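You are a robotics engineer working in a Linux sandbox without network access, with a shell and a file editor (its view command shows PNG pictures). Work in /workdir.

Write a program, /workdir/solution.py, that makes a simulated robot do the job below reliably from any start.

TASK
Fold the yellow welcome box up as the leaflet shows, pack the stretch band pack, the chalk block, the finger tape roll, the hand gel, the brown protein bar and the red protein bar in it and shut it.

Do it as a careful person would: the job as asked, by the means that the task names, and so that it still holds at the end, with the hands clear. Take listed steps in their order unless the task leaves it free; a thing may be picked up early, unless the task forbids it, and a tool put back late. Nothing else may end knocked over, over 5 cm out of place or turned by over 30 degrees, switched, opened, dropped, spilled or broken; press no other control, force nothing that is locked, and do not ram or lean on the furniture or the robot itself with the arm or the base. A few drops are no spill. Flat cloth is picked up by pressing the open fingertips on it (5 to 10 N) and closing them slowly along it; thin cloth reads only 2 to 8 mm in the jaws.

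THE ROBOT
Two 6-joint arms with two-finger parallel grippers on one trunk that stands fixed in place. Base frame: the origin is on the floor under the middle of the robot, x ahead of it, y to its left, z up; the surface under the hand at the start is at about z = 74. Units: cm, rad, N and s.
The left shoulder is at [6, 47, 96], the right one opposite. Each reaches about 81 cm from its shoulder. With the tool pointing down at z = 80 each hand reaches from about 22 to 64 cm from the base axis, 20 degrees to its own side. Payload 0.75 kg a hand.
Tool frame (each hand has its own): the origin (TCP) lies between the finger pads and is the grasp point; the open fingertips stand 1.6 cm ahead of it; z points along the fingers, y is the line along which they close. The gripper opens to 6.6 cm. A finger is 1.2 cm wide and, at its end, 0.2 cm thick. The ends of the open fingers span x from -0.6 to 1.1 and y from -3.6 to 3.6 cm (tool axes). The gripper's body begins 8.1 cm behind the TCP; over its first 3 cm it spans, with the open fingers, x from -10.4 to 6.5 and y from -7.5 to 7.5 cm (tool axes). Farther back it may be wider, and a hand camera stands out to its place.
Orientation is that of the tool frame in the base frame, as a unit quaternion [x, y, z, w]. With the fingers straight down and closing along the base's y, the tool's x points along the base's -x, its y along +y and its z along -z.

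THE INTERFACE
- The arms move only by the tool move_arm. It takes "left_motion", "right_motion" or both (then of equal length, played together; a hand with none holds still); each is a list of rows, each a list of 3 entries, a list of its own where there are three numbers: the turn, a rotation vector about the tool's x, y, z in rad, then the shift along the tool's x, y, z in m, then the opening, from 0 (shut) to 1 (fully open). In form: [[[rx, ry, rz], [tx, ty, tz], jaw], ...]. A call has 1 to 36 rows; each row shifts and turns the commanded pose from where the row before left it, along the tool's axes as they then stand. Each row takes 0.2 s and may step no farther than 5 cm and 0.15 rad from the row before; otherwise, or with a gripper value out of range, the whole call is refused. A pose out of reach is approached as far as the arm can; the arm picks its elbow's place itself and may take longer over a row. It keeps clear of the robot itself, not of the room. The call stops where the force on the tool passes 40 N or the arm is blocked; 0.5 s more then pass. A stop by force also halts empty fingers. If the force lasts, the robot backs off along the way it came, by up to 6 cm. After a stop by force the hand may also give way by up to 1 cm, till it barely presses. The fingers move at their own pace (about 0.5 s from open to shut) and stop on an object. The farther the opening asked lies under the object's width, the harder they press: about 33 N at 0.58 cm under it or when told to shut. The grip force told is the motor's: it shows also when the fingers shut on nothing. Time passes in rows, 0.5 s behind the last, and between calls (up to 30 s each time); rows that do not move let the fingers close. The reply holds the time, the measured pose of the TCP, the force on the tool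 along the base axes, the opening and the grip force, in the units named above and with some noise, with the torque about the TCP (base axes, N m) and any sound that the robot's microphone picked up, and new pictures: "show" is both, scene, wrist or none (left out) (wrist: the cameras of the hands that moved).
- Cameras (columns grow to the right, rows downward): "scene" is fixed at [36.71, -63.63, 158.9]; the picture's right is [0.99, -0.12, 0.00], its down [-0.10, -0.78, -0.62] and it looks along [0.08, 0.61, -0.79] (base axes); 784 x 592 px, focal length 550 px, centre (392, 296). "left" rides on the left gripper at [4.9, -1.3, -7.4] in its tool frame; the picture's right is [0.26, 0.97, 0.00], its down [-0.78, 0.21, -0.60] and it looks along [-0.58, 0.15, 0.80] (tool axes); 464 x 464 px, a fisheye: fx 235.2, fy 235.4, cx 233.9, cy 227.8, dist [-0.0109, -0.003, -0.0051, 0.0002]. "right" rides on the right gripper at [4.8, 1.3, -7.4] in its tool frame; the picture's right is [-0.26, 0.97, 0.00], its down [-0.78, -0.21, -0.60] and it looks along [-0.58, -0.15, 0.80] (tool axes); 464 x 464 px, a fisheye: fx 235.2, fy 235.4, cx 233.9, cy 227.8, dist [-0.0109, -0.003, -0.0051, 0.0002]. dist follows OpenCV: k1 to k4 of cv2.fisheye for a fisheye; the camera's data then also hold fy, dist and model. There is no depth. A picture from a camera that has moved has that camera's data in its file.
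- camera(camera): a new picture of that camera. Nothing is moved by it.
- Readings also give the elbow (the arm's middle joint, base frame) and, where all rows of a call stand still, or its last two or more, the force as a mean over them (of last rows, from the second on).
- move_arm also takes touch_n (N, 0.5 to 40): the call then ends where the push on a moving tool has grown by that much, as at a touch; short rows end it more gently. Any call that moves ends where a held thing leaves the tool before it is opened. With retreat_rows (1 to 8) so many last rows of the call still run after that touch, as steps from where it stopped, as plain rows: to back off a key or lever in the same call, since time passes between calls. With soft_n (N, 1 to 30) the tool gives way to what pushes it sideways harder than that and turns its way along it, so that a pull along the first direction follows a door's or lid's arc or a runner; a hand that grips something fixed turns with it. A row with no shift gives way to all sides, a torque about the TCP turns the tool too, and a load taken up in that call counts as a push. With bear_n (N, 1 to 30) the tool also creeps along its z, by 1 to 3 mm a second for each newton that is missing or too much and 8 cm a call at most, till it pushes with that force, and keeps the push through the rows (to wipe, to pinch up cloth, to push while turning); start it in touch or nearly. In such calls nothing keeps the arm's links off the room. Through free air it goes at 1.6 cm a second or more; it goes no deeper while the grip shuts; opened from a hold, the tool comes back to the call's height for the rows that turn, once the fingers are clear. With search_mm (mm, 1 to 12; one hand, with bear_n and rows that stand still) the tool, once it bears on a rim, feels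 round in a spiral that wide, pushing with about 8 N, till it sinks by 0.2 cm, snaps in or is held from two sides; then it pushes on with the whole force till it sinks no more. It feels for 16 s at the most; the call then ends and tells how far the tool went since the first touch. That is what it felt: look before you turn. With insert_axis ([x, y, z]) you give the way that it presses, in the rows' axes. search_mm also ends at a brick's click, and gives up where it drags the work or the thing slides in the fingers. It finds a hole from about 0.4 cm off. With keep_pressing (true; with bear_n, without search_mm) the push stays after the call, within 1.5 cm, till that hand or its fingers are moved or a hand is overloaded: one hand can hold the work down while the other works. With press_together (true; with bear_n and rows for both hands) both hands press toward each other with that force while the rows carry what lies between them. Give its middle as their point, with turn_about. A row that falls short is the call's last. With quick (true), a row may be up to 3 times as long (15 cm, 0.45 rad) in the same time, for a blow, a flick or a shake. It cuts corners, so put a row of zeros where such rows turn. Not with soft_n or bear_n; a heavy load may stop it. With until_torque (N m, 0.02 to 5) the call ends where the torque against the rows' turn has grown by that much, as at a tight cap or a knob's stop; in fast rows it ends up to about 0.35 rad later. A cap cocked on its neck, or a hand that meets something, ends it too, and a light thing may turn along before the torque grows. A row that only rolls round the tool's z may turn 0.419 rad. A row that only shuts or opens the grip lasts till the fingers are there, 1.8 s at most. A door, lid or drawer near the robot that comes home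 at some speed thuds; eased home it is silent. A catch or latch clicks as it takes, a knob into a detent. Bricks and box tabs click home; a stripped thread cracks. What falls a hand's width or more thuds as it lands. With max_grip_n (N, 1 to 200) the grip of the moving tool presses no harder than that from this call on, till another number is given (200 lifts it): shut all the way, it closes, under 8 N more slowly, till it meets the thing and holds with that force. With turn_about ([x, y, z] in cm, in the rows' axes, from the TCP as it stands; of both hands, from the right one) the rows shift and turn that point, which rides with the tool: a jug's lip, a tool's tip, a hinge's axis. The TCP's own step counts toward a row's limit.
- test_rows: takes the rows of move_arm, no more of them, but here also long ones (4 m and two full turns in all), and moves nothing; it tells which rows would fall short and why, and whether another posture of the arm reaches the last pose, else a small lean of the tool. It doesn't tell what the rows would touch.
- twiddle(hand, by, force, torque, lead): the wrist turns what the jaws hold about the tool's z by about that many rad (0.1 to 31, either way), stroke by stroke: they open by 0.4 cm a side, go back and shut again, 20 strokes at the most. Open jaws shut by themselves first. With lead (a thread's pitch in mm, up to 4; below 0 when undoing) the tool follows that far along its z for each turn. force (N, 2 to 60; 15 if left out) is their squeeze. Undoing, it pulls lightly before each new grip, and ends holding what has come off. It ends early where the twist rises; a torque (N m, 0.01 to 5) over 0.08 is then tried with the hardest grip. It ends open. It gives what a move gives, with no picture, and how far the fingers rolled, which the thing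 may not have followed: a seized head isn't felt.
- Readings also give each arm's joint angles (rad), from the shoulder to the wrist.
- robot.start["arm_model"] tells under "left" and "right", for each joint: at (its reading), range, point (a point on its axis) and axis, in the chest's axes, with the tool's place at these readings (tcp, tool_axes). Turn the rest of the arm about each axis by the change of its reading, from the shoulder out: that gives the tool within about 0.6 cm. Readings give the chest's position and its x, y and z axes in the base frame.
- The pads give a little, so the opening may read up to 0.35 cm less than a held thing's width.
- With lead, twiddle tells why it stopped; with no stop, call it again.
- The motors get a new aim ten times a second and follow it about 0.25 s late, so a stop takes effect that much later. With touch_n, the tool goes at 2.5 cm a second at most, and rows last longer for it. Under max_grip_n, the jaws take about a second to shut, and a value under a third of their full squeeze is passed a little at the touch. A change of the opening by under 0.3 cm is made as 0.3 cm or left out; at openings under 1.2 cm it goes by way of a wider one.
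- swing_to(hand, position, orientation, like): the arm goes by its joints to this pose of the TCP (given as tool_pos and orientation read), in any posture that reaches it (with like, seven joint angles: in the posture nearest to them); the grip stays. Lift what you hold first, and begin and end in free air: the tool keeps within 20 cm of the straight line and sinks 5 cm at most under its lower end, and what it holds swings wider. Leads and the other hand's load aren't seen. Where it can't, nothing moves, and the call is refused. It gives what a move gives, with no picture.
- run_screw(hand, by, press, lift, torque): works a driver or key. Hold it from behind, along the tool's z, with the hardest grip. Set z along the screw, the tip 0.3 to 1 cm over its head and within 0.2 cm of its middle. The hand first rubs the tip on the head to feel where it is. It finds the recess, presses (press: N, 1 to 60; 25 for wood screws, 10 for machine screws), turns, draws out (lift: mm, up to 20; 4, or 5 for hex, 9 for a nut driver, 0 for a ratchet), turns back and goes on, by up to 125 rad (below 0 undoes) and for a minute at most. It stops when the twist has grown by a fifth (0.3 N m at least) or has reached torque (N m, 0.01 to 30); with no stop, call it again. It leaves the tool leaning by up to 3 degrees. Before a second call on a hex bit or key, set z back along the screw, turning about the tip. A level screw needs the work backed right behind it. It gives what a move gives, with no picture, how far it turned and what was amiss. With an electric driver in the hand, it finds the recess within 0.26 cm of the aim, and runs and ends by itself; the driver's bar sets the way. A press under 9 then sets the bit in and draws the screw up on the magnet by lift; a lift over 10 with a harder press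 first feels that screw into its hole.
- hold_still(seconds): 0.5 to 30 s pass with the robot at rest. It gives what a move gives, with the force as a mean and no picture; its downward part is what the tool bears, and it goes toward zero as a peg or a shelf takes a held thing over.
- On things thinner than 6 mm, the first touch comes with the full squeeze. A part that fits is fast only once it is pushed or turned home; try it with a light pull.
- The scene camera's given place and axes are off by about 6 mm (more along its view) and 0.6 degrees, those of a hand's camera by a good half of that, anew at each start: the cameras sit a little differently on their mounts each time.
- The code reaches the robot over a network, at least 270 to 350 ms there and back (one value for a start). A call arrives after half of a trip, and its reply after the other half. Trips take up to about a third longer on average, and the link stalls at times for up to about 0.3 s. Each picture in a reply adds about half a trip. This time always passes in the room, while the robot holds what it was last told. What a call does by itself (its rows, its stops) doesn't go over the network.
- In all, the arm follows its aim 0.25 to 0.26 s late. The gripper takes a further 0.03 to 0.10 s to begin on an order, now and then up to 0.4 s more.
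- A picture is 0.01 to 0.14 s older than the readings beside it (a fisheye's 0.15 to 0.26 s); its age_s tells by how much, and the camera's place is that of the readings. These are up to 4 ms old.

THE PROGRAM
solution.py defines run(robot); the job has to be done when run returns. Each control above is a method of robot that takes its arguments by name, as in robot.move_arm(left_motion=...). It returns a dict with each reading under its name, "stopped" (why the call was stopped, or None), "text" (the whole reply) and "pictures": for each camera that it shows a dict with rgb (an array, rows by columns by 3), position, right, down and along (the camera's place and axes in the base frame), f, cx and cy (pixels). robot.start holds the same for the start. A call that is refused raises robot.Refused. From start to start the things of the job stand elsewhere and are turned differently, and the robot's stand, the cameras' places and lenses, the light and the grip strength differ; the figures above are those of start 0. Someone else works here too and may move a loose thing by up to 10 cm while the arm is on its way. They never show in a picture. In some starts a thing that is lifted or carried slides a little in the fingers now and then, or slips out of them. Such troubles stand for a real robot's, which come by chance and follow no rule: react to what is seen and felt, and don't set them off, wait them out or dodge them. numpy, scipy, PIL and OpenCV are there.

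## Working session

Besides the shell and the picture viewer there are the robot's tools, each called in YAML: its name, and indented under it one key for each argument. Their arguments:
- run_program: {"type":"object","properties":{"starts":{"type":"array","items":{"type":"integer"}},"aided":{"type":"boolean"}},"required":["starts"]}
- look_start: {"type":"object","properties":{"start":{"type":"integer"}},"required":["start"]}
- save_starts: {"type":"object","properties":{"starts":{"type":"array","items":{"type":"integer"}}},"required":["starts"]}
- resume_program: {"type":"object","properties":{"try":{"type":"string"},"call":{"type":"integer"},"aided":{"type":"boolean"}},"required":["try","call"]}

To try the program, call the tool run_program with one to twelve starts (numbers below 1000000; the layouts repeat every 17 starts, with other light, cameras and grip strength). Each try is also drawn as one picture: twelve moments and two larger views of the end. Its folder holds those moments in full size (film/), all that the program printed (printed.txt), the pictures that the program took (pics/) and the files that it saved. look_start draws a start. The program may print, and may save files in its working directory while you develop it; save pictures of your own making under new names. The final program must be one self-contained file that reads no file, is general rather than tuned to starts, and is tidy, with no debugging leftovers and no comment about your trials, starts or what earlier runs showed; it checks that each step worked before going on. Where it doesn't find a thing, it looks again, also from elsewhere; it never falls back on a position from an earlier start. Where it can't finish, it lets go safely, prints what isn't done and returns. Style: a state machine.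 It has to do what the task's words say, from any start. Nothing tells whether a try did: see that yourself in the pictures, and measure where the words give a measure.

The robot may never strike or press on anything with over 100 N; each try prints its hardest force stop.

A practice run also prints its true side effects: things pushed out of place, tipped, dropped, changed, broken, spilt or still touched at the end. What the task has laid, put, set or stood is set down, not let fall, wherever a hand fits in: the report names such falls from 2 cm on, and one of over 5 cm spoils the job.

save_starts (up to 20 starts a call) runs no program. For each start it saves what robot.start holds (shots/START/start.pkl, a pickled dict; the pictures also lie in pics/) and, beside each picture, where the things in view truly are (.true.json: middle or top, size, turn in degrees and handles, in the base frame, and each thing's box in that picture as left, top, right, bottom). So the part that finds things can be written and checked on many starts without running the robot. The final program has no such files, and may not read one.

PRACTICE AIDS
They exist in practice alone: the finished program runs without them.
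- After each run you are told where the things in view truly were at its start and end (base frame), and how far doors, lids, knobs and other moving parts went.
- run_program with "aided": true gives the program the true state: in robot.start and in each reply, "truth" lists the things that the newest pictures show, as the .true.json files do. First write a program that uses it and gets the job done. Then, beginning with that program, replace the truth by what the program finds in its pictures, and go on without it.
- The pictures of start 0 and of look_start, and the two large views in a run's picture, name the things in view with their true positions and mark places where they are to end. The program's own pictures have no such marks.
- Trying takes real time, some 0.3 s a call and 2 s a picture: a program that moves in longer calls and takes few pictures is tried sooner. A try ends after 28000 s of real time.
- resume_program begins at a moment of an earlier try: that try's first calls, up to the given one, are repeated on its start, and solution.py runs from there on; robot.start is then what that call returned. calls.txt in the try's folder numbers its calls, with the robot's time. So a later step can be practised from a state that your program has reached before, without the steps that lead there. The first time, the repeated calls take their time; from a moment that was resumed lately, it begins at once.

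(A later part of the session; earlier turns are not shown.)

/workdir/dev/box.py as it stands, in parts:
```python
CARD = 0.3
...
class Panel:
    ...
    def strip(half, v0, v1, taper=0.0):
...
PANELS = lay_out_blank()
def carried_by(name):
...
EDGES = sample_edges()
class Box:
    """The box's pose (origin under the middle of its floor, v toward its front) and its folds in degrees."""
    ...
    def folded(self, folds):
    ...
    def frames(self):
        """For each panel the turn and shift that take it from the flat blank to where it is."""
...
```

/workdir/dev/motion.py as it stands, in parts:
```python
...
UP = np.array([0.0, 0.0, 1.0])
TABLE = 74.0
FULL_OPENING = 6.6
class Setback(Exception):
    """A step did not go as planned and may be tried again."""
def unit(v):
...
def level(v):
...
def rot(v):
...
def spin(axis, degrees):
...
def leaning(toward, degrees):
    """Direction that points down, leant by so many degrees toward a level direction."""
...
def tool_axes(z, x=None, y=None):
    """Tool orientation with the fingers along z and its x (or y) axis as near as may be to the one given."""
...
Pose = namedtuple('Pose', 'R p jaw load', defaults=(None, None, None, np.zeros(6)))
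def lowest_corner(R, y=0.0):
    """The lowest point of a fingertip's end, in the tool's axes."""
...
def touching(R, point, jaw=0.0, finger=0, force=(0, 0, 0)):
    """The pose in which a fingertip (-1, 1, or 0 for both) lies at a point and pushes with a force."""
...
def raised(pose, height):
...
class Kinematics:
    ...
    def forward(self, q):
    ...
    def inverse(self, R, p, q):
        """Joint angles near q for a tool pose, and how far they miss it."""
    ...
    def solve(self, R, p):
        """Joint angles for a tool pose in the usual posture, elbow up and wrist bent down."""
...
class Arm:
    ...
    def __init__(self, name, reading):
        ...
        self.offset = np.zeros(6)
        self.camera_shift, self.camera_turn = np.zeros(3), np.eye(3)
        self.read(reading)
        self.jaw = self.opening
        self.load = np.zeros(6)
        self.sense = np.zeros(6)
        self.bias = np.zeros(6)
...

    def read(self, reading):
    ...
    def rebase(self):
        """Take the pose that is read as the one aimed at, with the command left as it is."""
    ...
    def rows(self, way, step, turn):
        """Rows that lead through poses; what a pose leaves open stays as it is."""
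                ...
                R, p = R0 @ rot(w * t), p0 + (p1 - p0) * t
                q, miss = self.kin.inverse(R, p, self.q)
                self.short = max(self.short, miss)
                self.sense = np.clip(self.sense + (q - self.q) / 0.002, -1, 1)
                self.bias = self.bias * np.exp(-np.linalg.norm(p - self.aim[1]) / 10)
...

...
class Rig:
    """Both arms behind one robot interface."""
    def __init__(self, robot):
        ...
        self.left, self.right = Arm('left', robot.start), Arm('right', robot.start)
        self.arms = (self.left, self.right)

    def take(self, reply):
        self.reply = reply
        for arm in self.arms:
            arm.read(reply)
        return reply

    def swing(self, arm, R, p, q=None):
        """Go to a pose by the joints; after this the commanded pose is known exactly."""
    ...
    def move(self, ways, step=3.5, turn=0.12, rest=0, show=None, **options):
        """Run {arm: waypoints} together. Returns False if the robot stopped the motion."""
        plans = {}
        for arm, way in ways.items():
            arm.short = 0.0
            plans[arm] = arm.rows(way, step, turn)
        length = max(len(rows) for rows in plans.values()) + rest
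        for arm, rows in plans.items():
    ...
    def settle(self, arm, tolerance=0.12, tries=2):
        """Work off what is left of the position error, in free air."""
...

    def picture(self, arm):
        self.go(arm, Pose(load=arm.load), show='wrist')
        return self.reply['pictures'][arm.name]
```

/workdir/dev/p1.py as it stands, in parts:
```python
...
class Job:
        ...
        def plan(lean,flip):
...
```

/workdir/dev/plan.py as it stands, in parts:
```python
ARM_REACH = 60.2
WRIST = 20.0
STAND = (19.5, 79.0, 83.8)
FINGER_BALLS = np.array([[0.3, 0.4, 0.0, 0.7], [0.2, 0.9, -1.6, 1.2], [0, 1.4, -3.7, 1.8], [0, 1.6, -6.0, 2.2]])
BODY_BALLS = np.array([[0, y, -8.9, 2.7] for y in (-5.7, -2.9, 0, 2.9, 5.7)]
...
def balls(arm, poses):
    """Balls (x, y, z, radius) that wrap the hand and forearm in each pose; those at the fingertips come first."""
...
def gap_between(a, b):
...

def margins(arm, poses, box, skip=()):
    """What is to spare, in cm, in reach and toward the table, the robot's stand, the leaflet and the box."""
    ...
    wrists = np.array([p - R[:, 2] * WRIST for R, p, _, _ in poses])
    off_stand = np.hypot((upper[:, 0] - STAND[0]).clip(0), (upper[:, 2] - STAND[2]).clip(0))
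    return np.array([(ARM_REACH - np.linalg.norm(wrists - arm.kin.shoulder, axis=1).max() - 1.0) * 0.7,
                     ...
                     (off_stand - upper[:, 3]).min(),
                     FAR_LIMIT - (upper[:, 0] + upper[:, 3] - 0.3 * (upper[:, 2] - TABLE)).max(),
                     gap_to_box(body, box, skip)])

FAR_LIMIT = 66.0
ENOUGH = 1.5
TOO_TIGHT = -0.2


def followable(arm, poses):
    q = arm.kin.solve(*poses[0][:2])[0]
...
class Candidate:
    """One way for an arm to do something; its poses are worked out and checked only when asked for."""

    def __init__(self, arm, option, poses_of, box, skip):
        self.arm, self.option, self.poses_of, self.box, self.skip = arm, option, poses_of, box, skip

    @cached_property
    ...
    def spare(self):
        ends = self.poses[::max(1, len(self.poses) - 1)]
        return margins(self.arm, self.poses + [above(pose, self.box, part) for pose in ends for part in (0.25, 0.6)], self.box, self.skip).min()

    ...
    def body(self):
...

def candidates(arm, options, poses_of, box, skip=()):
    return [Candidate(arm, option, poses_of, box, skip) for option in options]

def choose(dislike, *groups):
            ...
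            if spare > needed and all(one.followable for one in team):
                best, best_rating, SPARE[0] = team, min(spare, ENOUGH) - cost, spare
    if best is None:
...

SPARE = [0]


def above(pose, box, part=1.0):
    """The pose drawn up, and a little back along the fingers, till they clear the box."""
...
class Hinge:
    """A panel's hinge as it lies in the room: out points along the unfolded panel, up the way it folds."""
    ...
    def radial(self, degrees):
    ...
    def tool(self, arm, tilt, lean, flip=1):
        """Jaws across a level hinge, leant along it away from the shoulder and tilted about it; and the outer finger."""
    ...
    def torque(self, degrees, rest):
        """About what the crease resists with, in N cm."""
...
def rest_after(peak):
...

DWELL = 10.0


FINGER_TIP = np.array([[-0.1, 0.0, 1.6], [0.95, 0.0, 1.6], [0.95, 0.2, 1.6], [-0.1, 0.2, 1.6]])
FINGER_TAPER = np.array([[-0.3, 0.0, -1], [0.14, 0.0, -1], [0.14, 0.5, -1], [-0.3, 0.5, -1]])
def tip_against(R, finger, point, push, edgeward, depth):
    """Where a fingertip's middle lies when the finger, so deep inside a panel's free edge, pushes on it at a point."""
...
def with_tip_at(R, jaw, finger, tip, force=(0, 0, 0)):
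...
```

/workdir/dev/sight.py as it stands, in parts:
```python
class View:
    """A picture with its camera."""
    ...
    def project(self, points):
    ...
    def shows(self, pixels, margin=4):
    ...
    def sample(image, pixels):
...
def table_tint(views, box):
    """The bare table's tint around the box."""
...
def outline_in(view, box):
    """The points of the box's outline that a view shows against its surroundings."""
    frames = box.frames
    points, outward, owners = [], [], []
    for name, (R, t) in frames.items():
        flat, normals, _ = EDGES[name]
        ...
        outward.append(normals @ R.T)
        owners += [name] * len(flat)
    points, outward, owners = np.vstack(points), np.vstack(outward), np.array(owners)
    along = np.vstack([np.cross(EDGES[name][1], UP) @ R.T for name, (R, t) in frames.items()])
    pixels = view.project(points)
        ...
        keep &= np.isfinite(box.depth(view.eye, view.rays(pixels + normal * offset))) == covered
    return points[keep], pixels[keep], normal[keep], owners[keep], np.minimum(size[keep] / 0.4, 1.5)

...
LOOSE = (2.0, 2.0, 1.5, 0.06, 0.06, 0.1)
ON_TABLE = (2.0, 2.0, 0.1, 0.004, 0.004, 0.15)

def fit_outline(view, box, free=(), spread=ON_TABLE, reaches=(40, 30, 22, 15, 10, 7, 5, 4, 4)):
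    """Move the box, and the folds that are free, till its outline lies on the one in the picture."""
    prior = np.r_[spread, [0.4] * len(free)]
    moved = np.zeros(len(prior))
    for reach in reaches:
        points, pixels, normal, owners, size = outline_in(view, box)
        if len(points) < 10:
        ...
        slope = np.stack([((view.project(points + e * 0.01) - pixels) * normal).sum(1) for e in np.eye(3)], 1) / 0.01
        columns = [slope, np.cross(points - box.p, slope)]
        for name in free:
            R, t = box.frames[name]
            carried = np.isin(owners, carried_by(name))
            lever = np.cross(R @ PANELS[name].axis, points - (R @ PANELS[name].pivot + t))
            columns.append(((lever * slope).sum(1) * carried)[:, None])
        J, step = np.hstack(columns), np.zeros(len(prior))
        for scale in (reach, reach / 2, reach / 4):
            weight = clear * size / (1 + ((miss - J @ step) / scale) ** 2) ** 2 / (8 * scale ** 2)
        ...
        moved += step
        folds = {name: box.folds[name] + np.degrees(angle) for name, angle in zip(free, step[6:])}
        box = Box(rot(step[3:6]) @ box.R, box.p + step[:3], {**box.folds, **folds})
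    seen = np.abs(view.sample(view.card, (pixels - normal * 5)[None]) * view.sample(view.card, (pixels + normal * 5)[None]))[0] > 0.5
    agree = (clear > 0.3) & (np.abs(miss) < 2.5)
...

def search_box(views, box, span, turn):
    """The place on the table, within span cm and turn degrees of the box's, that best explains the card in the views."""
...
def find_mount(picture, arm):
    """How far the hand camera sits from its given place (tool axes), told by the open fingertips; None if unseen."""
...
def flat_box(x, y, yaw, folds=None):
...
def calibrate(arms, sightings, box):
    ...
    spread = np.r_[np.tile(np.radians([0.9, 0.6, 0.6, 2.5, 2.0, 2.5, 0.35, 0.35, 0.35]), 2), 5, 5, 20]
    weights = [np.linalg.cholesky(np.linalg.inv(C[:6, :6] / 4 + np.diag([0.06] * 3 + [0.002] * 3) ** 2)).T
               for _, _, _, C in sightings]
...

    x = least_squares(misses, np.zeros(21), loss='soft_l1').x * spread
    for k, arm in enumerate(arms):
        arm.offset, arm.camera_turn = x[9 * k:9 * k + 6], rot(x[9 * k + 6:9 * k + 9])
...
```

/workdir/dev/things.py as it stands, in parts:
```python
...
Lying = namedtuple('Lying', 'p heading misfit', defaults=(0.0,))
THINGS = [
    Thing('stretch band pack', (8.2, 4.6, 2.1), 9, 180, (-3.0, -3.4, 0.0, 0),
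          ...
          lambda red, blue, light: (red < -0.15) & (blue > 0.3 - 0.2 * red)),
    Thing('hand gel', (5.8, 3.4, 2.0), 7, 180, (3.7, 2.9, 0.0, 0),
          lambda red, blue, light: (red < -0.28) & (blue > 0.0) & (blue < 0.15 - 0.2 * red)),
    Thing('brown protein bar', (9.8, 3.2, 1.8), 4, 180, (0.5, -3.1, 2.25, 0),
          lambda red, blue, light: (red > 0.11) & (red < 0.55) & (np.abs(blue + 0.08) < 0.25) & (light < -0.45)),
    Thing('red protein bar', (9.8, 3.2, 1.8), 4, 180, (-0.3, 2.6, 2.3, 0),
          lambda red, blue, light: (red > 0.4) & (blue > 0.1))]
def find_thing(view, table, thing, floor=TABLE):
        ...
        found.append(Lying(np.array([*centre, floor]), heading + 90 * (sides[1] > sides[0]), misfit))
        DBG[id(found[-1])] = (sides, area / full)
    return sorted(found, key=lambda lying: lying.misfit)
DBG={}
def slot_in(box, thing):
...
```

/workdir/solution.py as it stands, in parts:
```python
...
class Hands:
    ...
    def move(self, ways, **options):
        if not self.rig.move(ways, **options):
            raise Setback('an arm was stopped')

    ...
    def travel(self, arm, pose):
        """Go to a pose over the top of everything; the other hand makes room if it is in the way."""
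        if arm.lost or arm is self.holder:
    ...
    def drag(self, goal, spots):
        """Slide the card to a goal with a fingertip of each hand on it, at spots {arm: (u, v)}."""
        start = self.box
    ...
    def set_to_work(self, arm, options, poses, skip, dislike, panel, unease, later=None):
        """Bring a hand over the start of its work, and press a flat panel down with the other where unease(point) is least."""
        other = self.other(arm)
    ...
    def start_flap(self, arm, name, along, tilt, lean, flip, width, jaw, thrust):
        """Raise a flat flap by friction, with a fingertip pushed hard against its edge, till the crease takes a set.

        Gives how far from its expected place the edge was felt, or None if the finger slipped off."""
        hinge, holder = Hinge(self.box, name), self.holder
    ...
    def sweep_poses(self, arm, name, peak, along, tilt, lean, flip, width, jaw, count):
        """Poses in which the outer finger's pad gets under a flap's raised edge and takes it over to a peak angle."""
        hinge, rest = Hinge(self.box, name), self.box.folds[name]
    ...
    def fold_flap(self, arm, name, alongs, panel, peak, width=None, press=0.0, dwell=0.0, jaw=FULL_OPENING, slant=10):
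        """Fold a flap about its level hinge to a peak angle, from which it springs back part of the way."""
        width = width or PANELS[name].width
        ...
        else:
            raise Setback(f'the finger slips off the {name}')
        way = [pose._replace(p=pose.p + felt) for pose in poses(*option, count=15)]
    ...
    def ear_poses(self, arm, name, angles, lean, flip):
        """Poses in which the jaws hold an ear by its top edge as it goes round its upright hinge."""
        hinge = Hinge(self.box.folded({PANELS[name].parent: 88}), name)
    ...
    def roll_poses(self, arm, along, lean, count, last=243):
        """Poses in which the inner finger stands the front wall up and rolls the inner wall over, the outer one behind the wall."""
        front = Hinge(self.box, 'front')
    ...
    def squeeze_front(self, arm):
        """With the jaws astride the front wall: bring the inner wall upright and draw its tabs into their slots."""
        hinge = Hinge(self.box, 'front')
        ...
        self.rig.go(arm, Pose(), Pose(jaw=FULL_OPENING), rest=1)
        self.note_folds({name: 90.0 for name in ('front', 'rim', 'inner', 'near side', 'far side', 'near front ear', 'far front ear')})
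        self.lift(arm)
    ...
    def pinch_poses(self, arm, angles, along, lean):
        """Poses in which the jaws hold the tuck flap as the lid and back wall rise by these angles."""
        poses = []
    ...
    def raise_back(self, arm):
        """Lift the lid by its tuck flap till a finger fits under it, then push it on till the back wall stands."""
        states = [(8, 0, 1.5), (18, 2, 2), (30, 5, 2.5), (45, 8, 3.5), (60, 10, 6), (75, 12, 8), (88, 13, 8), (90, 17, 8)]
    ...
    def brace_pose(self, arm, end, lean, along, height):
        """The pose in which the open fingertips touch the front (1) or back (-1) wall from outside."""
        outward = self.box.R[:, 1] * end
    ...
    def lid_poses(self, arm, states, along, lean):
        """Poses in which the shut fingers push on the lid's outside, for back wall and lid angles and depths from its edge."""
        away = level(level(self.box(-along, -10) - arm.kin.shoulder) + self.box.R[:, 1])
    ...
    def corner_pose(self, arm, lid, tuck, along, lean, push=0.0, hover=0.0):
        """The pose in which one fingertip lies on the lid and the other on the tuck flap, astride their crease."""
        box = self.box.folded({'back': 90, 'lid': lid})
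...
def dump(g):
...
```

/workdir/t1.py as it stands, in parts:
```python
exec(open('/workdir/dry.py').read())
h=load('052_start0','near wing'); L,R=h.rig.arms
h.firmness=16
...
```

View /workdir/v/a.png

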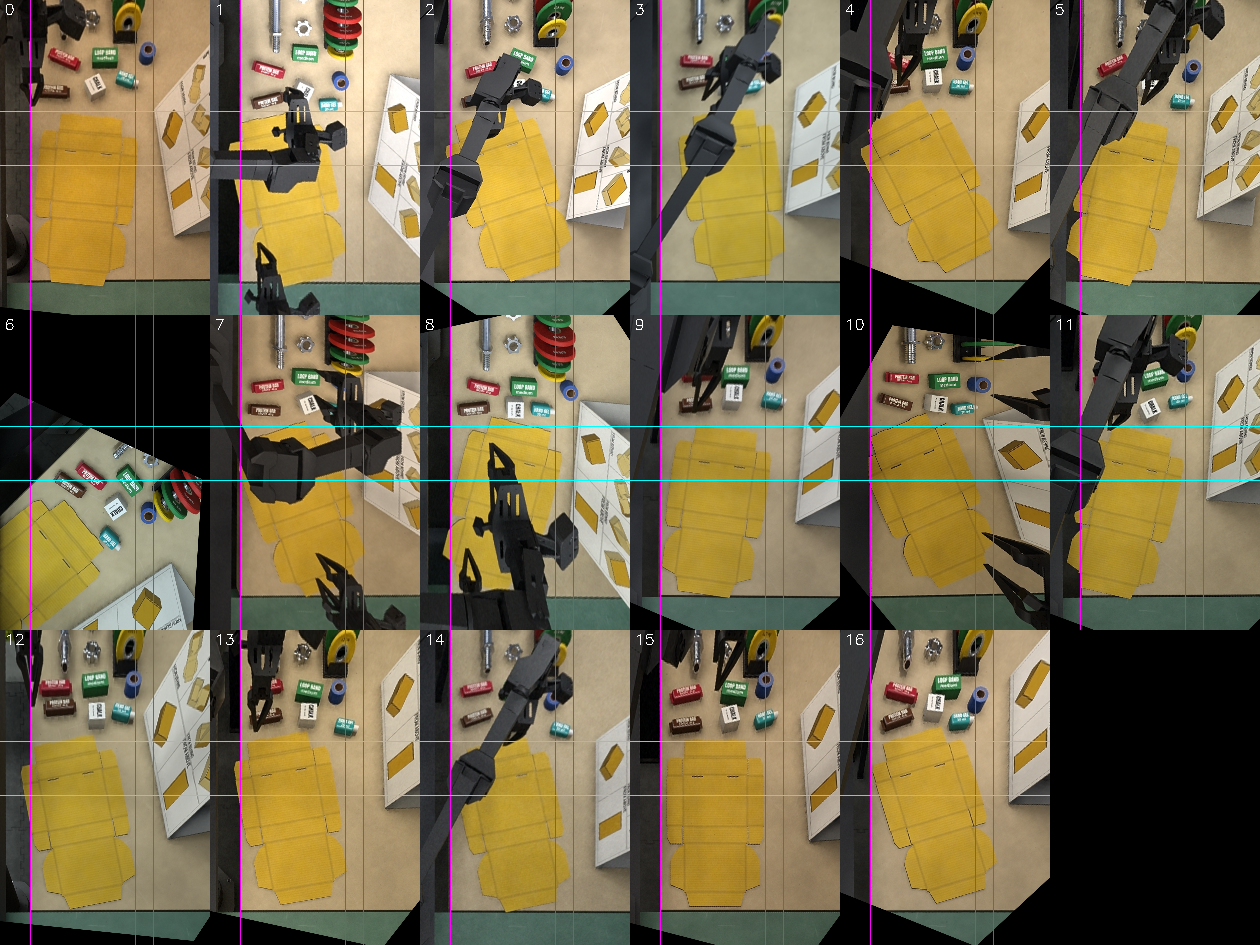

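```bash
cd /workdir && python3 - <<'E'
import pickle,glob
seen=set()
for f in sorted(glob.glob('runs/0[34]*/log.pkl')):
    try: log=pickle.load(open(f,'rb'))
    except Exception as e: continue
    for e in log:
        for l in e.get('text','').split('\n'):
            if 'click' in l and l not in seen: seen.add(l); print(f,l,[k for k in e if not k.startswith(('left','right'))])
        s=e.get('stopped')
        if s and s[:25] not in seen: seen.add(s[:25]); print(f,'STOP',s[:200])
E
grep -h "gripped" runs/0[23]*/printed.txt | tail -5; grep -h -B3 -A3 "click" runs/03[0-9]*/printed.txt | tail -30 | cut -c1-170
```

```text
runs/032_start0/log.pkl STOP stopped in row 2 (left hand): the force on the tool passed its limit at 41 N (the readings are from after the stop) (hand on the other arm); the commanded pose is now the measured one
runs/038_start0/log.pkl heard: click, click ['stopped', 'text', 'time_s', 'chest position', 'chest axes', 'heard', 'truth', 'pictures', 'aim', 'cmd', 'cal']
runs/043_start0/log.pkl STOP stopped in row 7 (left hand): the arm was blocked (hand on something outside); the commanded pose is now the measured one
runs/045_start0/log.pkl STOP stopped in row 6 (left hand): the force on the tool passed its limit at 40 N (the readings are from after the stop); the commanded pose is now the measured one
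#108 r gripped d [-0.17 -0.25 -0.32] F [-3. -2.  1.] op 0.22 
#100 r gripped d [-0.04 -0.2  -0.33] F [-2. -1.  2.] op 0.2 
#113 r gripped d [0.06 0.17 0.11] F [1. 1. 3.] op 0.22 
#126 l gripped d [-0.24  0.03 -0.05] F [-0.  1.  5.] op 0.31 
#139 l gripped d [-0.13  0.17 -0.06] F [ 1. -0.  4.] op 0.23 
   V [37.61 -5.32] 8.9 q 0.89 {} sd [0.09 0.04] [0.3]   T  37.8 -5.4 9/0 fs=90 front=90 inner=100 nbe=88 nfe=90 ns=90 rim=79
#199 l above d [ 0.22 -0.1  -0.03] F [-1.  2. -0.] op 0.0 
     [89.6, 78.6, 100.5] v 7.91 z 0.15 26.0 tip [0.4  8.04 6.62]
#200 heard: click, click
#200 l touch d [0.32 0.05 0.11] F [ 3. -3. 11.] op 0.0 
     [90.4, 81.2, 97.9] v 7.91 z 0.11 25.6 tip [0.33 8.04 5.96]
#201 l 10 d [0.31 0.09 0.05] F [-2.  6. 16.] op 0.0 
```

```bash
cd /workdir && cp dev/hands.py dev/hands_old4.py && python3 - <<'E'
import re
def sub(path,*pairs):
    s=open(path).read()
    for a,b in pairs:
        assert s.count(a)==1,(path,a,s.count(a)); s=s.replace(a,b)
    open(path,'w').write(s)
sub('dev/motion.py',
("        self.arms = (self.left, self.right)\n","        self.arms = (self.left, self.right)\n        self.clicks = 0\n"),
("        self.reply = reply\n        for arm","        self.reply = reply\n        self.clicks += str(reply.get('heard')).count('click')\n        for arm"),
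("    def picture(self, arm):","    def wait(self, seconds):\n        self.take(self.robot.hold_still(seconds=seconds))\n\n    def picture(self, arm):"),
("        self.camera_shift, self.camera_turn = np.zeros(3), np.eye(3)\n","        self.camera_shift, self.camera_turn, self.table_tint = np.zeros(3), np.eye(3), None\n"),
("        self.load = np.zeros(6)\n        self.sense","        self.load = np.zeros(6)\n        self.sense"),
("                q, miss = self.kin.inverse(R, p, self.q)\n                self.short = max(self.short, miss)\n","                q = self.kin.inverse(R, p, self.q)[0]\n"),
("""        plans = {}
        for arm, way in ways.items():
            arm.short = 0.0
            plans[arm] = arm.rows(way, step, turn)
""","        plans = {arm: arm.rows(way, step, turn) for arm, way in ways.items()}\n"),
("""        self.go(arm, Pose(load=arm.load), show='wrist')
        return self.reply['pictures'][arm.name]""","""        self.go(arm, Pose(load=arm.load), show='wrist')
        return self.reply['pictures'][arm.name]"""),
)
sub('dev/plan.py',
("def margins(arm, poses, box, skip=()):","def margins(arm, poses, box, skip=(), far=FAR_LIMIT):"),
("FAR_LIMIT - (upper[:, 0] + upper[:, 3] - 0.3 * (upper[:, 2] - TABLE)).max()","far - (upper[:, 0] + upper[:, 3] - 0.5 * (upper[:, 2] - TABLE)).max()"),
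("FAR_LIMIT = 66.0\nENOUGH = 1.5\nTOO_TIGHT = -0.2\n\n\n",""),
("STAND = (19.5, 79.0, 83.8)\n","STAND_FRONT, STAND_TOP = 19.5, 83.8\nFAR_LIMIT = 64.0\nENOUGH, TOO_TIGHT = 1.5, -0.6\n"),
("(upper[:, 0] - STAND[0]).clip(0), (upper[:, 2] - STAND[2]).clip(0)","(upper[:, 0] - STAND_FRONT).clip(0), (upper[:, 2] - STAND_TOP).clip(0)"),
("""    def __init__(self, arm, option, poses_of, box, skip):
        self.arm, self.option, self.poses_of, self.box, self.skip = arm, option, poses_of, box, skip
""","""    def __init__(self, arm, option, poses_of, box, limits):
        self.arm, self.option, self.poses_of, self.box, self.limits = arm, option, poses_of, box, limits
"""),
("        return margins(self.arm, self.poses + [above(pose, self.box, part) for pose in ends for part in (0.25, 0.6)], self.box, self.skip).min()",
 "        approach = [above(pose, self.box, part) for pose in ends for part in (0.25, 0.6)]\n        return margins(self.arm, self.poses + approach, self.box, **self.limits).min()"),
("""def candidates(arm, options, poses_of, box, skip=()):
    return [Candidate(arm, option, poses_of, box, skip) for option in options]""","""def candidates(arm, options, poses_of, box, **limits):
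    return [Candidate(arm, option, poses_of, box, limits) for option in options]"""),
("best, best_rating, SPARE[0] = team, min(spare, ENOUGH) - cost, spare","best, best_rating = team, min(spare, ENOUGH) - cost"),
("SPARE = [0]\n\n\n",""),
("DWELL = 10.0\n\n\n",""),
)
sub('dev/sight.py',
("def fit_outline(view, box, free=(), spread=ON_TABLE, reaches=(40, 30, 22, 15, 10, 7, 5, 4, 4)):\n    \"\"\"Move the box, and the folds that are free, till its outline lies on the one in the picture.\"\"\"\n    prior = np.r_[spread, [0.4] * len(free)]\n    moved = np.zeros(len(prior))",
 "def fit_outline(view, box, spread=ON_TABLE, reaches=(40, 30, 22, 15, 10, 7, 5, 4, 4)):\n    \"\"\"Move the box till its outline lies on the one in the picture; also the share that agrees, and the covariance.\"\"\"\n    prior, moved = np.array(spread), np.zeros(6)"),
("points, pixels, normal, owners, size = outline_in(view, box)","points, pixels, normal, size = outline_in(view, box)"),
("""        columns = [slope, np.cross(points - box.p, slope)]
        for name in free:
            R, t = box.frames[name]
            carried = np.isin(owners, carried_by(name))
            lever = np.cross(R @ PANELS[name].axis, points - (R @ PANELS[name].pivot + t))
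            columns.append(((lever * slope).sum(1) * carried)[:, None])
        J, step = np.hstack(columns), np.zeros(len(prior))
""","        J, step = np.hstack([slope, np.cross(points - box.p, slope)]), np.zeros(6)\n"),
("""        folds = {name: box.folds[name] + np.degrees(angle) for name, angle in zip(free, step[6:])}
        box = Box(rot(step[3:6]) @ box.R, box.p + step[:3], {**box.folds, **folds})
""","        box = Box(rot(step[3:]) @ box.R, box.p + step[:3], box.folds)\n"),
("    points, outward, owners = [], [], []\n","    points, outward = [], []\n"),
("        owners += [name] * len(flat)\n",""),
("    points, outward, owners = np.vstack(points), np.vstack(outward), np.array(owners)\n","    points, outward = np.vstack(points), np.vstack(outward)\n"),
("normal[keep], owners[keep], np","normal[keep], np"),
("def search_box(",'''def silhouette(view, box, names):
    mask = np.zeros(view.light.shape, np.uint8)
    for name, face in product(names, (-1, 1)):
        R, t = box.frames[name]
        pixels = view.project((EDGES[name][0] + UP * face * CARD * 0.4) @ R.T + t)
        cv2.fillPoly(mask, [np.round(pixels * 8).astype(np.int32)], 1, shift=3)
    return mask


def measure_fold(view, box, name):
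    """The fold's angle that best explains the picture; where the picture cannot tell, the one nearest to the model's."""
    moving = carried_by(name)
    open_ground = view.card * (1 - silhouette(view, box, set(PANELS) - set(moving)))
    angles = box.folds[name] + np.arange(-120, 121, 1.5)
    angles = angles[(angles > -1.5) & (angles < 125)]
    scores = [(open_ground * silhouette(view, box.folded({name: angle}), moving)).sum() for angle in angles]
    return max(0.0, angles[np.argmax(scores - 5 * np.abs(angles - box.folds[name]))])


def search_box('''),
("""    x = least_squares(misses, np.zeros(21), loss='soft_l1').x * spread
""","""    best = least_squares(misses, np.zeros(21), loss='soft_l1')
    DBG['cal']=best.cost
    if best.cost > 60:
        raise Setback('the pictures of the blank do not agree')
    x = best.x * spread
"""),
("C[:6, :6] / 4","C / 4"),
)
sub('dev/things.py',
("(5.8, 3.4, 2.0), 7","(5.7, 3.3, 2.0), 7"),
("'brown protein bar', (9.8, 3.2, 1.8)","'brown protein bar', (9.8, 3.1, 1.8)"),
("'red protein bar', (9.8, 3.2, 1.8)","'red protein bar', (9.8, 3.1, 1.8)"),
("        DBG[id(found[-1])] = (sides, area / full)\n",""),
("DBG={}\n",'''

def room_around(views, table, lying, thing):
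    """A function that tells how much bare table the views show around upright balls, the thing itself aside."""
    reach = np.array(thing.size) * [0.5, 0.5, 1] + [0.5, 0.5, 0]
    corners = (np.array(list(product((-1, 1), (-1, 1), (0, 1)))) * reach) @ spin(UP, lying.heading).T + lying.p
    maps = []
    for view in views:
        tint = view.tint - table
        bare = ((np.abs(tint[..., :2]).max(-1) < 0.13) & (tint[..., 2] > -0.8)).astype(np.uint8)
        bare = cv2.morphologyEx(bare, cv2.MORPH_CLOSE, np.ones((5, 5), np.uint8))
        cv2.fillConvexPoly(bare, cv2.convexHull(view.project(corners).astype(np.int32)), 1)
        maps.append(cv2.distanceTransform(bare, cv2.DIST_L2, 3) - cv2.distanceTransform(1 - bare, cv2.DIST_L2, 3))

    def room(body):
        feet = np.c_[body[:, :2], np.full(len(body), TABLE)]
        gaps = [np.where(view.shows(view.project(feet)), view.sample(distance, view.project(feet)[None])[0], -30)
                * np.linalg.norm(feet - view.eye, axis=1) / view.focal[0] for view, distance in zip(views, maps)]
        return (np.max(gaps, 0) - body[:, 3]).min()
    return room

'''),
)
E
cat > dev/hands.py <<'E'


DIG = 15.0
FINGER_BALL_COUNT = 2 * len(FINGER_BALLS)


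class Hands:
    """Both hands and what they know of the box: getting about, looking, sliding the card and holding it down."""

    def __init__(self, robot):
        self.rig = Rig(robot)
        self.left, self.right = self.rig.arms
        self.box = flat_box(40, -8, 0)
        self.holder = None
        self.ease = 0.0

    def other(self, arm):
        return self.right if arm is self.left else self.left

    def move(self, ways, **options):
        if not self.rig.move(ways, **options):
            raise Setback('an arm was stopped')

    def go(self, arm, *way, **options):
        self.move({arm: way}, **options)

    def note_folds(self, folds):
        self.box = self.box.folded(folds)

    def lift(self, arm):
        if arm is self.holder:
            self.holder = None
        self.rig.go(arm, Pose(), above(Pose(*arm.aim, arm.jaw), self.box))
        if arm.lost:
            self.rig.swing(arm, arm.R, arm.p + UP * 1.5)

    def travel(self, arm, pose):
        """Go to a pose over the top of everything; the other hand makes room if it is in the way."""
        if arm.lost or arm is self.holder:
            self.lift(arm)
        start, goal = above(Pose(*arm.aim, arm.jaw), self.box), above(pose, self.box)
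        q0, q1 = arm.kin.inverse(start.R, start.p, arm.q)[0], arm.kin.solve(goal.R, goal.p)[0]
        stages = np.linspace(0, 1, 3 + int(np.abs(q1 - q0).max() / 0.27))[1:-1]
        way = [start] + [above(Pose(*arm.kin.forward(q0 + (q1 - q0) * t), pose.jaw), self.box) for t in stages] + [goal, pose]
        other = self.other(arm)
        if gap_between(balls(arm, way[1:]), balls(other, [Pose(*other.aim, other.jaw)])) < 0.7:
            self.park(other)
        self.go(arm, *way, turn=0.14)

    def park(self, arm):
        p = np.array([33, np.sign(arm.kin.shoulder[1]) * 32, TABLE + 20])
        if np.linalg.norm(arm.aim[1] - p) > 1:
            self.travel(arm, Pose(tool_axes(-UP, x=-level(p - arm.kin.shoulder)), p, FULL_OPENING))

    def sight_blank(self, arm):
        """Fits of the flat blank in pictures from several postures, for the calibration."""
        self.park(self.other(arm))
        side, shots, mounts = np.sign(arm.kin.shoulder[1]), [], []
        for (u, v, z), lean, bank, roll in (((0, 5, 15), 10, 0, 0), ((-8, 2, 11), 0, 15, 60),
                                            ((6, 8, 12), 30, -15, -50), ((8, -6, 11), 35, 10, 30)):
            p = self.box(u, v * side - 6, z)
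            away = level(p - arm.kin.shoulder)
            R = spin(away, bank * side) @ tool_axes(leaning(away, lean), x=-away) @ spin(UP, roll * side)
            beyond = np.linalg.norm(p - R[:, 2] * WRIST - arm.kin.shoulder) - ARM_REACH + 2.5
            self.travel(arm, Pose(R, p - away * max(beyond, 0), FULL_OPENING))
            picture = self.rig.picture(arm)
            shots.append((View(picture), arm.told[0], arm.q_now))
            mounts.append(find_mount(picture, arm))
        arm.camera_shift = np.median([mount for mount in mounts if mount is not None] or [np.zeros(3)], 0)
        sightings = []
        for view, R, q in shots:
            view.eye = view.eye + R @ arm.camera_shift
            seen, agreement, covariance = fit_outline(view, search_box([view], self.box, 4.5, 5), LOOSE)
            if agreement > 0.7:
                sightings.append((arm, q, seen, covariance))
        if len(sightings) < 3:
            raise Setback(f'the {arm.name} camera does not find the blank')
        arm.table_tint = table_tint([view for view, _, _ in shots], self.box)
        return sightings

    def calibrate(self):
        for arm in self.rig.arms:
            arm.offset, arm.camera_turn = np.zeros(6), np.eye(3)
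            arm.read(self.rig.reply)
            arm.rebase()
        self.box = calibrate(self.rig.arms, self.sight_blank(self.left) + self.sight_blank(self.right), self.box)
        for arm in self.rig.arms:
            arm.read(self.rig.reply)
            arm.rebase()

    def view(self, arm):
        return arm.view(self.rig.picture(arm))

    def view_down(self, arm, point, height=13):
        """A picture from over a point of the table."""
        away = level(point - arm.kin.shoulder)

        def poses(lean, back):
            return [Pose(tool_axes(leaning(away, lean), x=-away), point + UP * height + away * (4 - back), FULL_OPENING)]
        options = product(range(10, 50, 5), (0, 4, 8, 12))
        option = choose(lambda lean, back: lean / 100 + back / 10, candidates(arm, options, poses, self.box))
        self.travel(arm, poses(*option)[0])
        return self.view(arm)

    def locate(self, view, folds=()):
        """Bring the box's place and these folds up to date from a picture; tells how far the box has moved."""
        def fitted(box):
            box, agreement, _ = fit_outline(view, box)
            for name in folds:
                box = box.folded({name: measure_fold(view, box, name)})
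            if folds:
                box, agreement, _ = fit_outline(view, box, reaches=(10, 7, 5, 4))
            return agreement, flat_box(*box.p[:2], box.yaw, box.folds)
        agreement, box = fitted(self.box)
        if agreement < 0.6:
            better, elsewhere = fitted(search_box([view], self.box, 12, 30))
            if better > agreement + 0.15:
                agreement, box = better, elsewhere
        if agreement < 0.45:
            raise Setback('the box is not seen as expected')
        moved = max(np.linalg.norm(box(u, v) - self.box(u, v)) for u, v in product((-10, 10), (-8, 8)))
        self.box = box
        return moved

    def survey(self, arm, u, v, folds=()):
        self.locate(self.view_down(arm, self.box(u, v)), folds)

    def confirm(self, arm):
        """A last look before the hand goes to work."""
        if self.locate(self.view(arm)) > 2.0:
            raise Setback('the box has moved')

    def pressing(self, arm, point, lean, roll, bank=0.0, force=0.0):
        away = level(point - arm.kin.shoulder)
        R = spin(away, bank) @ tool_axes(leaning(away, lean), x=-away) @ spin(UP, roll)
        return touching(R, point, force=-UP * force)

    def drag(self, goal, spots):
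        """Slide the card to a goal with a fingertip of each hand on it, at spots {arm: (u, v)}."""
        start = self.box
        turn = (goal.yaw - start.yaw + 180) % 360 - 180
        stages = [flat_box(*(start.p + (goal.p - start.p) * t)[:2], start.yaw + turn * t, start.folds)
                  for t in np.linspace(0, 1, 9)]
        ways = {}
        for arm, spot in spots.items():
            def poses(lean, roll, stage=start):
                return [self.pressing(arm, stage(*spot, CARD), lean, roll)]
            option = choose(lambda lean, roll: lean / 200 - min(0, margins(arm, poses(lean, roll, goal), goal).min() - 1),
                            candidates(arm, product(range(10, 50, 5), (-30, 0, 30)), poses, start))
            first = poses(*option)[0]
            pull = unit(goal(*spot) - start(*spot)) * 2.2
            ways[arm] = [first] + [touching(first.R, stage(*spot, CARD - 0.1), force=pull * (k > 0) - UP * 5)
                                   for k, stage in enumerate(stages)]
            self.travel(arm, above(first, start))
        self.confirm(self.right)
        self.move({arm: [raised(way[0], 1.0)] for arm, way in ways.items()})
        self.move({arm: way[:2] for arm, way in ways.items()}, step=0.6)
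        self.move({arm: way[2:] for arm, way in ways.items()}, step=2.0)
        self.box = stages[-1]
        lifted = {arm: raised(Pose(arm.aim[0], arm.p, 0.0), 1.0) for arm in ways}
        self.move({arm: [pose, above(pose, self.box)] for arm, pose in lifted.items()})

    def place(self, x, y, yaw):
        """Bring the card to a place on the table, unless it lies there."""
        spots = {self.left: (0, 1) if self.box.folds['front'] > 10 else (-3, 12), self.right: (0, -22)}
        for slack in (1.0, 1.0, 1.3, 1.8):
            if np.linalg.norm(self.box.p[:2] - [x, y]) < slack and abs(self.box.yaw - yaw) < 2.5 * slack:
                return
            if slack < 1.8:
                self.drag(flat_box(x, y, yaw, self.box.folds), spots)
                self.survey(self.right, 0, -14)
        raise Setback('the card does not slide to its place')

    def set_to_work(self, arm, options, poses, skip, dislike, panel, unease, force, later=None):
        """Bring a hand over the start of its work, and press a flat panel down with the other where unease(point) is least."""
        other, force = self.other(arm), force - self.ease
        corners = PANELS[panel].outline
        spots = product(*[np.linspace(low + 1.9, high - 1.9, 8) for low, high in zip(corners.min(0), corners.max(0))])
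        points = [self.box(*spot, CARD) for spot in spots]
        works = candidates(arm, options, lambda *option: poses(*option, count=6), self.box, skip=skip)
        works = sorted((work for work in works if work.spare > TOO_TIGHT),
                       key=lambda work: dislike(*work.option) - min(work.spare, ENOUGH))[:24]
        uneases = {(work.option, k): unease(point, *work.option) for work in works for k, point in enumerate(points)}
        likely = sorted(range(len(points)), key=lambda k: min((uneases[work.option, k] for work in works), default=0)
                        + max(0, np.linalg.norm((points[k] - other.kin.shoulder)[:2]) - 67) / 3)[:21]

        def hold(k, lean, roll, bank, push=0.0):
            return self.pressing(other, points[k] - UP * 0.1 * (push > 0), lean, roll, bank, push)

        def cost(*values):
            option, (k, lean, roll, bank) = values[:-4], values[-4:]
            return dislike(*option) + uneases[option, k] + lean / 200 + abs(roll) / 500 + abs(bank) / 100
        holds = candidates(other, product(likely, range(10, 48, 6), range(-90, 91, 30), (-15, 0, 15)),
                           lambda *option: [hold(*option, force)], later or self.box)
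        values = choose(cost, works, holds)
        option, grip = values[:-4], values[-4:]
        self.travel(arm, above(poses(*option, count=6)[0], self.box))
        self.travel(other, raised(hold(*grip), 0.8))
        pressed = self.rig.go(other, hold(*grip), hold(*grip, force - 9), step=0.5, rest=1)
        missing = np.clip(force - np.linalg.norm(other.force), -5, 10)
        if not (pressed and self.rig.go(other, hold(*grip, force - 9 + missing))):
            self.ease = min(self.ease + 2, 6)
            raise Setback('the holding hand was stopped')
        self.holder = other
        self.confirm(arm)
        return option


class Folder(Hands):
    """The folds."""

    def start_flap(self, arm, name, along, tilt, lean, flip, width, jaw, thrust):
        """Raise a flat flap by friction, with a fingertip pushed hard against its edge, till the crease takes a set.

        Gives how far from its expected place the edge was felt, or None if the finger slipped off."""
        hinge, holder = Hinge(self.box, name), self.holder
        R, outer = hinge.tool(arm, -tilt, lean, flip)

        def pose(angle, push, outside=0.0, down=0.0):
            lift = hinge.radial(angle + 90) * hinge.torque(angle, 0) / width * (push > 0)
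            force = lift - hinge.radial(angle) * push - UP * down
            return touching(R, hinge.point(along, width + outside, angle, CARD / 2), jaw, outer, force)
        self.go(arm, raised(pose(0, 0, 1.2), 0.7))
        self.go(arm, pose(0, 0, 1.2, 3), pose(0, 5, -0.15, 3), step=0.7, rest=1)
        miss = arm.p - pose(0, 0).p
        felt = miss - hinge.axis * (miss @ hinge.axis)
        hinge.middle = hinge.middle + felt
        holding = Pose(load=holder.load)
        bracing = Pose(load=holding.load + np.r_[hinge.out * thrust * 0.3, 0, 0, 0])
        self.move({arm: [pose(0, 0, 0.5, 3), pose(0, 0, 0.5, DIG), pose(0, thrust, 0, DIG)],
                   holder: [holding] * 3 + [bracing]}, step=0.7)
        self.go(arm, *[pose(angle, thrust) for angle in (4, 14, 25, 36)], step=1.2)
        slipped = (arm.aim[1] - arm.p) @ hinge.radial(36) > 1.1
        self.move({arm: [pose(22, thrust / 2), pose(12, 0, 1.2)], holder: [holding]}, step=0.8)
        if slipped:
            return None
        self.note_folds({name: np.degrees(0.9 / width)})
        return felt

    def sweep_poses(self, arm, name, peak, along, tilt, lean, flip, width, jaw, count):
        """Poses in which the outer finger's pad gets under a flap's raised edge and takes it over to a peak angle."""
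        hinge, rest = Hinge(self.box, name), self.box.folds[name]
        R, outer = hinge.tool(arm, -tilt, lean, flip)
        flush = 88 - tilt
        first = min(width * np.sin(np.radians(min(rest, 90))), 1.7)
        poses = []
        for angle in np.linspace(rest, peak, count):
            depth = max(first, np.interp(angle, (30, flush), (0.0, 1.7)))
            tip = hinge.point(along, width, angle, CARD / 2) - hinge.radial(max(angle, flush)) * depth
            push = hinge.radial(angle + 90) * hinge.torque(angle, rest) / (width - depth * (angle > flush))
            thrust = -hinge.radial(angle) * np.interp(angle, (30, 60), (4, 0)) - UP * 3 * (tip[2] < TABLE + 0.3)
            poses.append(touching(R, tip, jaw, outer, push + thrust))
        return [Pose(R, poses[0].p + hinge.out * 1.2, jaw, poses[0].load * [0, 0, 1, 0, 0, 0])] + poses

    def fold_flap(self, arm, name, alongs, panel, peak, hold=31, width=None, press=0, dwell=0, jaw=FULL_OPENING, slant=10):
        """Fold a flap about its level hinge to a peak angle, from which it springs back part of the way."""
        width = width or PANELS[name].width
        hinge = Hinge(self.box, name)

        def poses(*option, count):
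            return self.sweep_poses(arm, name, peak, *option, width, jaw, count)

        def dislike(along, tilt, lean, flip):
            return alongs.index(along) / 10 + abs(tilt - slant) / 20 + lean / 100 - flip / 10

        def unease(point, along, *_):
            edge, lift = hinge.point(along, width, 0), hinge.torque(90, 0) / width
            centre = ((point * hold - edge * lift) / (hold - lift) - self.box.p) @ self.box.R
            tipping = (PANELS[panel].normals @ centre[:2] - PANELS[panel].offsets).max()
            return abs((point - edge) @ hinge.axis) / 12 + max(0, tipping + 0.7)
        option = self.set_to_work(arm, product(alongs, (slant, 15), range(0, 46, 5), (1, -1)), poses, carried_by(name),
                                  dislike, panel, unease, hold)
        for thrust in (10.0, 13.0, 16.0):
            felt = self.start_flap(arm, name, *option, width, jaw, thrust) if self.box.folds[name] < 3 else np.zeros(3)
            if felt is not None:
                break
            self.lift(arm)
            self.confirm(arm)
        else:
            raise Setback(f'the finger slips off the {name}')
        way = [pose._replace(p=pose.p + felt) for pose in poses(*option, count=15)]
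        self.go(arm, way[0], step=1.5)
        self.go(arm, *way[1:], step=0.8)
        if press:
            self.go(arm, Pose(load=arm.load * (1 + press / np.linalg.norm(arm.load[:3]))))
        if dwell:
            self.rig.wait(dwell)
        self.note_folds({name: max(self.box.folds[name], rest_after(peak))})
        self.go(arm, *[raised(pose, 0.3) for pose in poses(*option, count=5)[:0:-1]], step=1.5)
        self.lift(arm)

    def ear_poses(self, name, angles, z, flip):
        """Poses in which the jaws hold an ear by its top edge as it goes round its upright hinge."""
        hinge = Hinge(self.box.folded({PANELS[name].parent: 88}), name)
        return [with_tip_at(tool_axes(z, y=hinge.radial(angle + 90) * flip), 0.0, 0, hinge.point(0, 3.6, angle) + UP * 1.1)
                for angle in angles]

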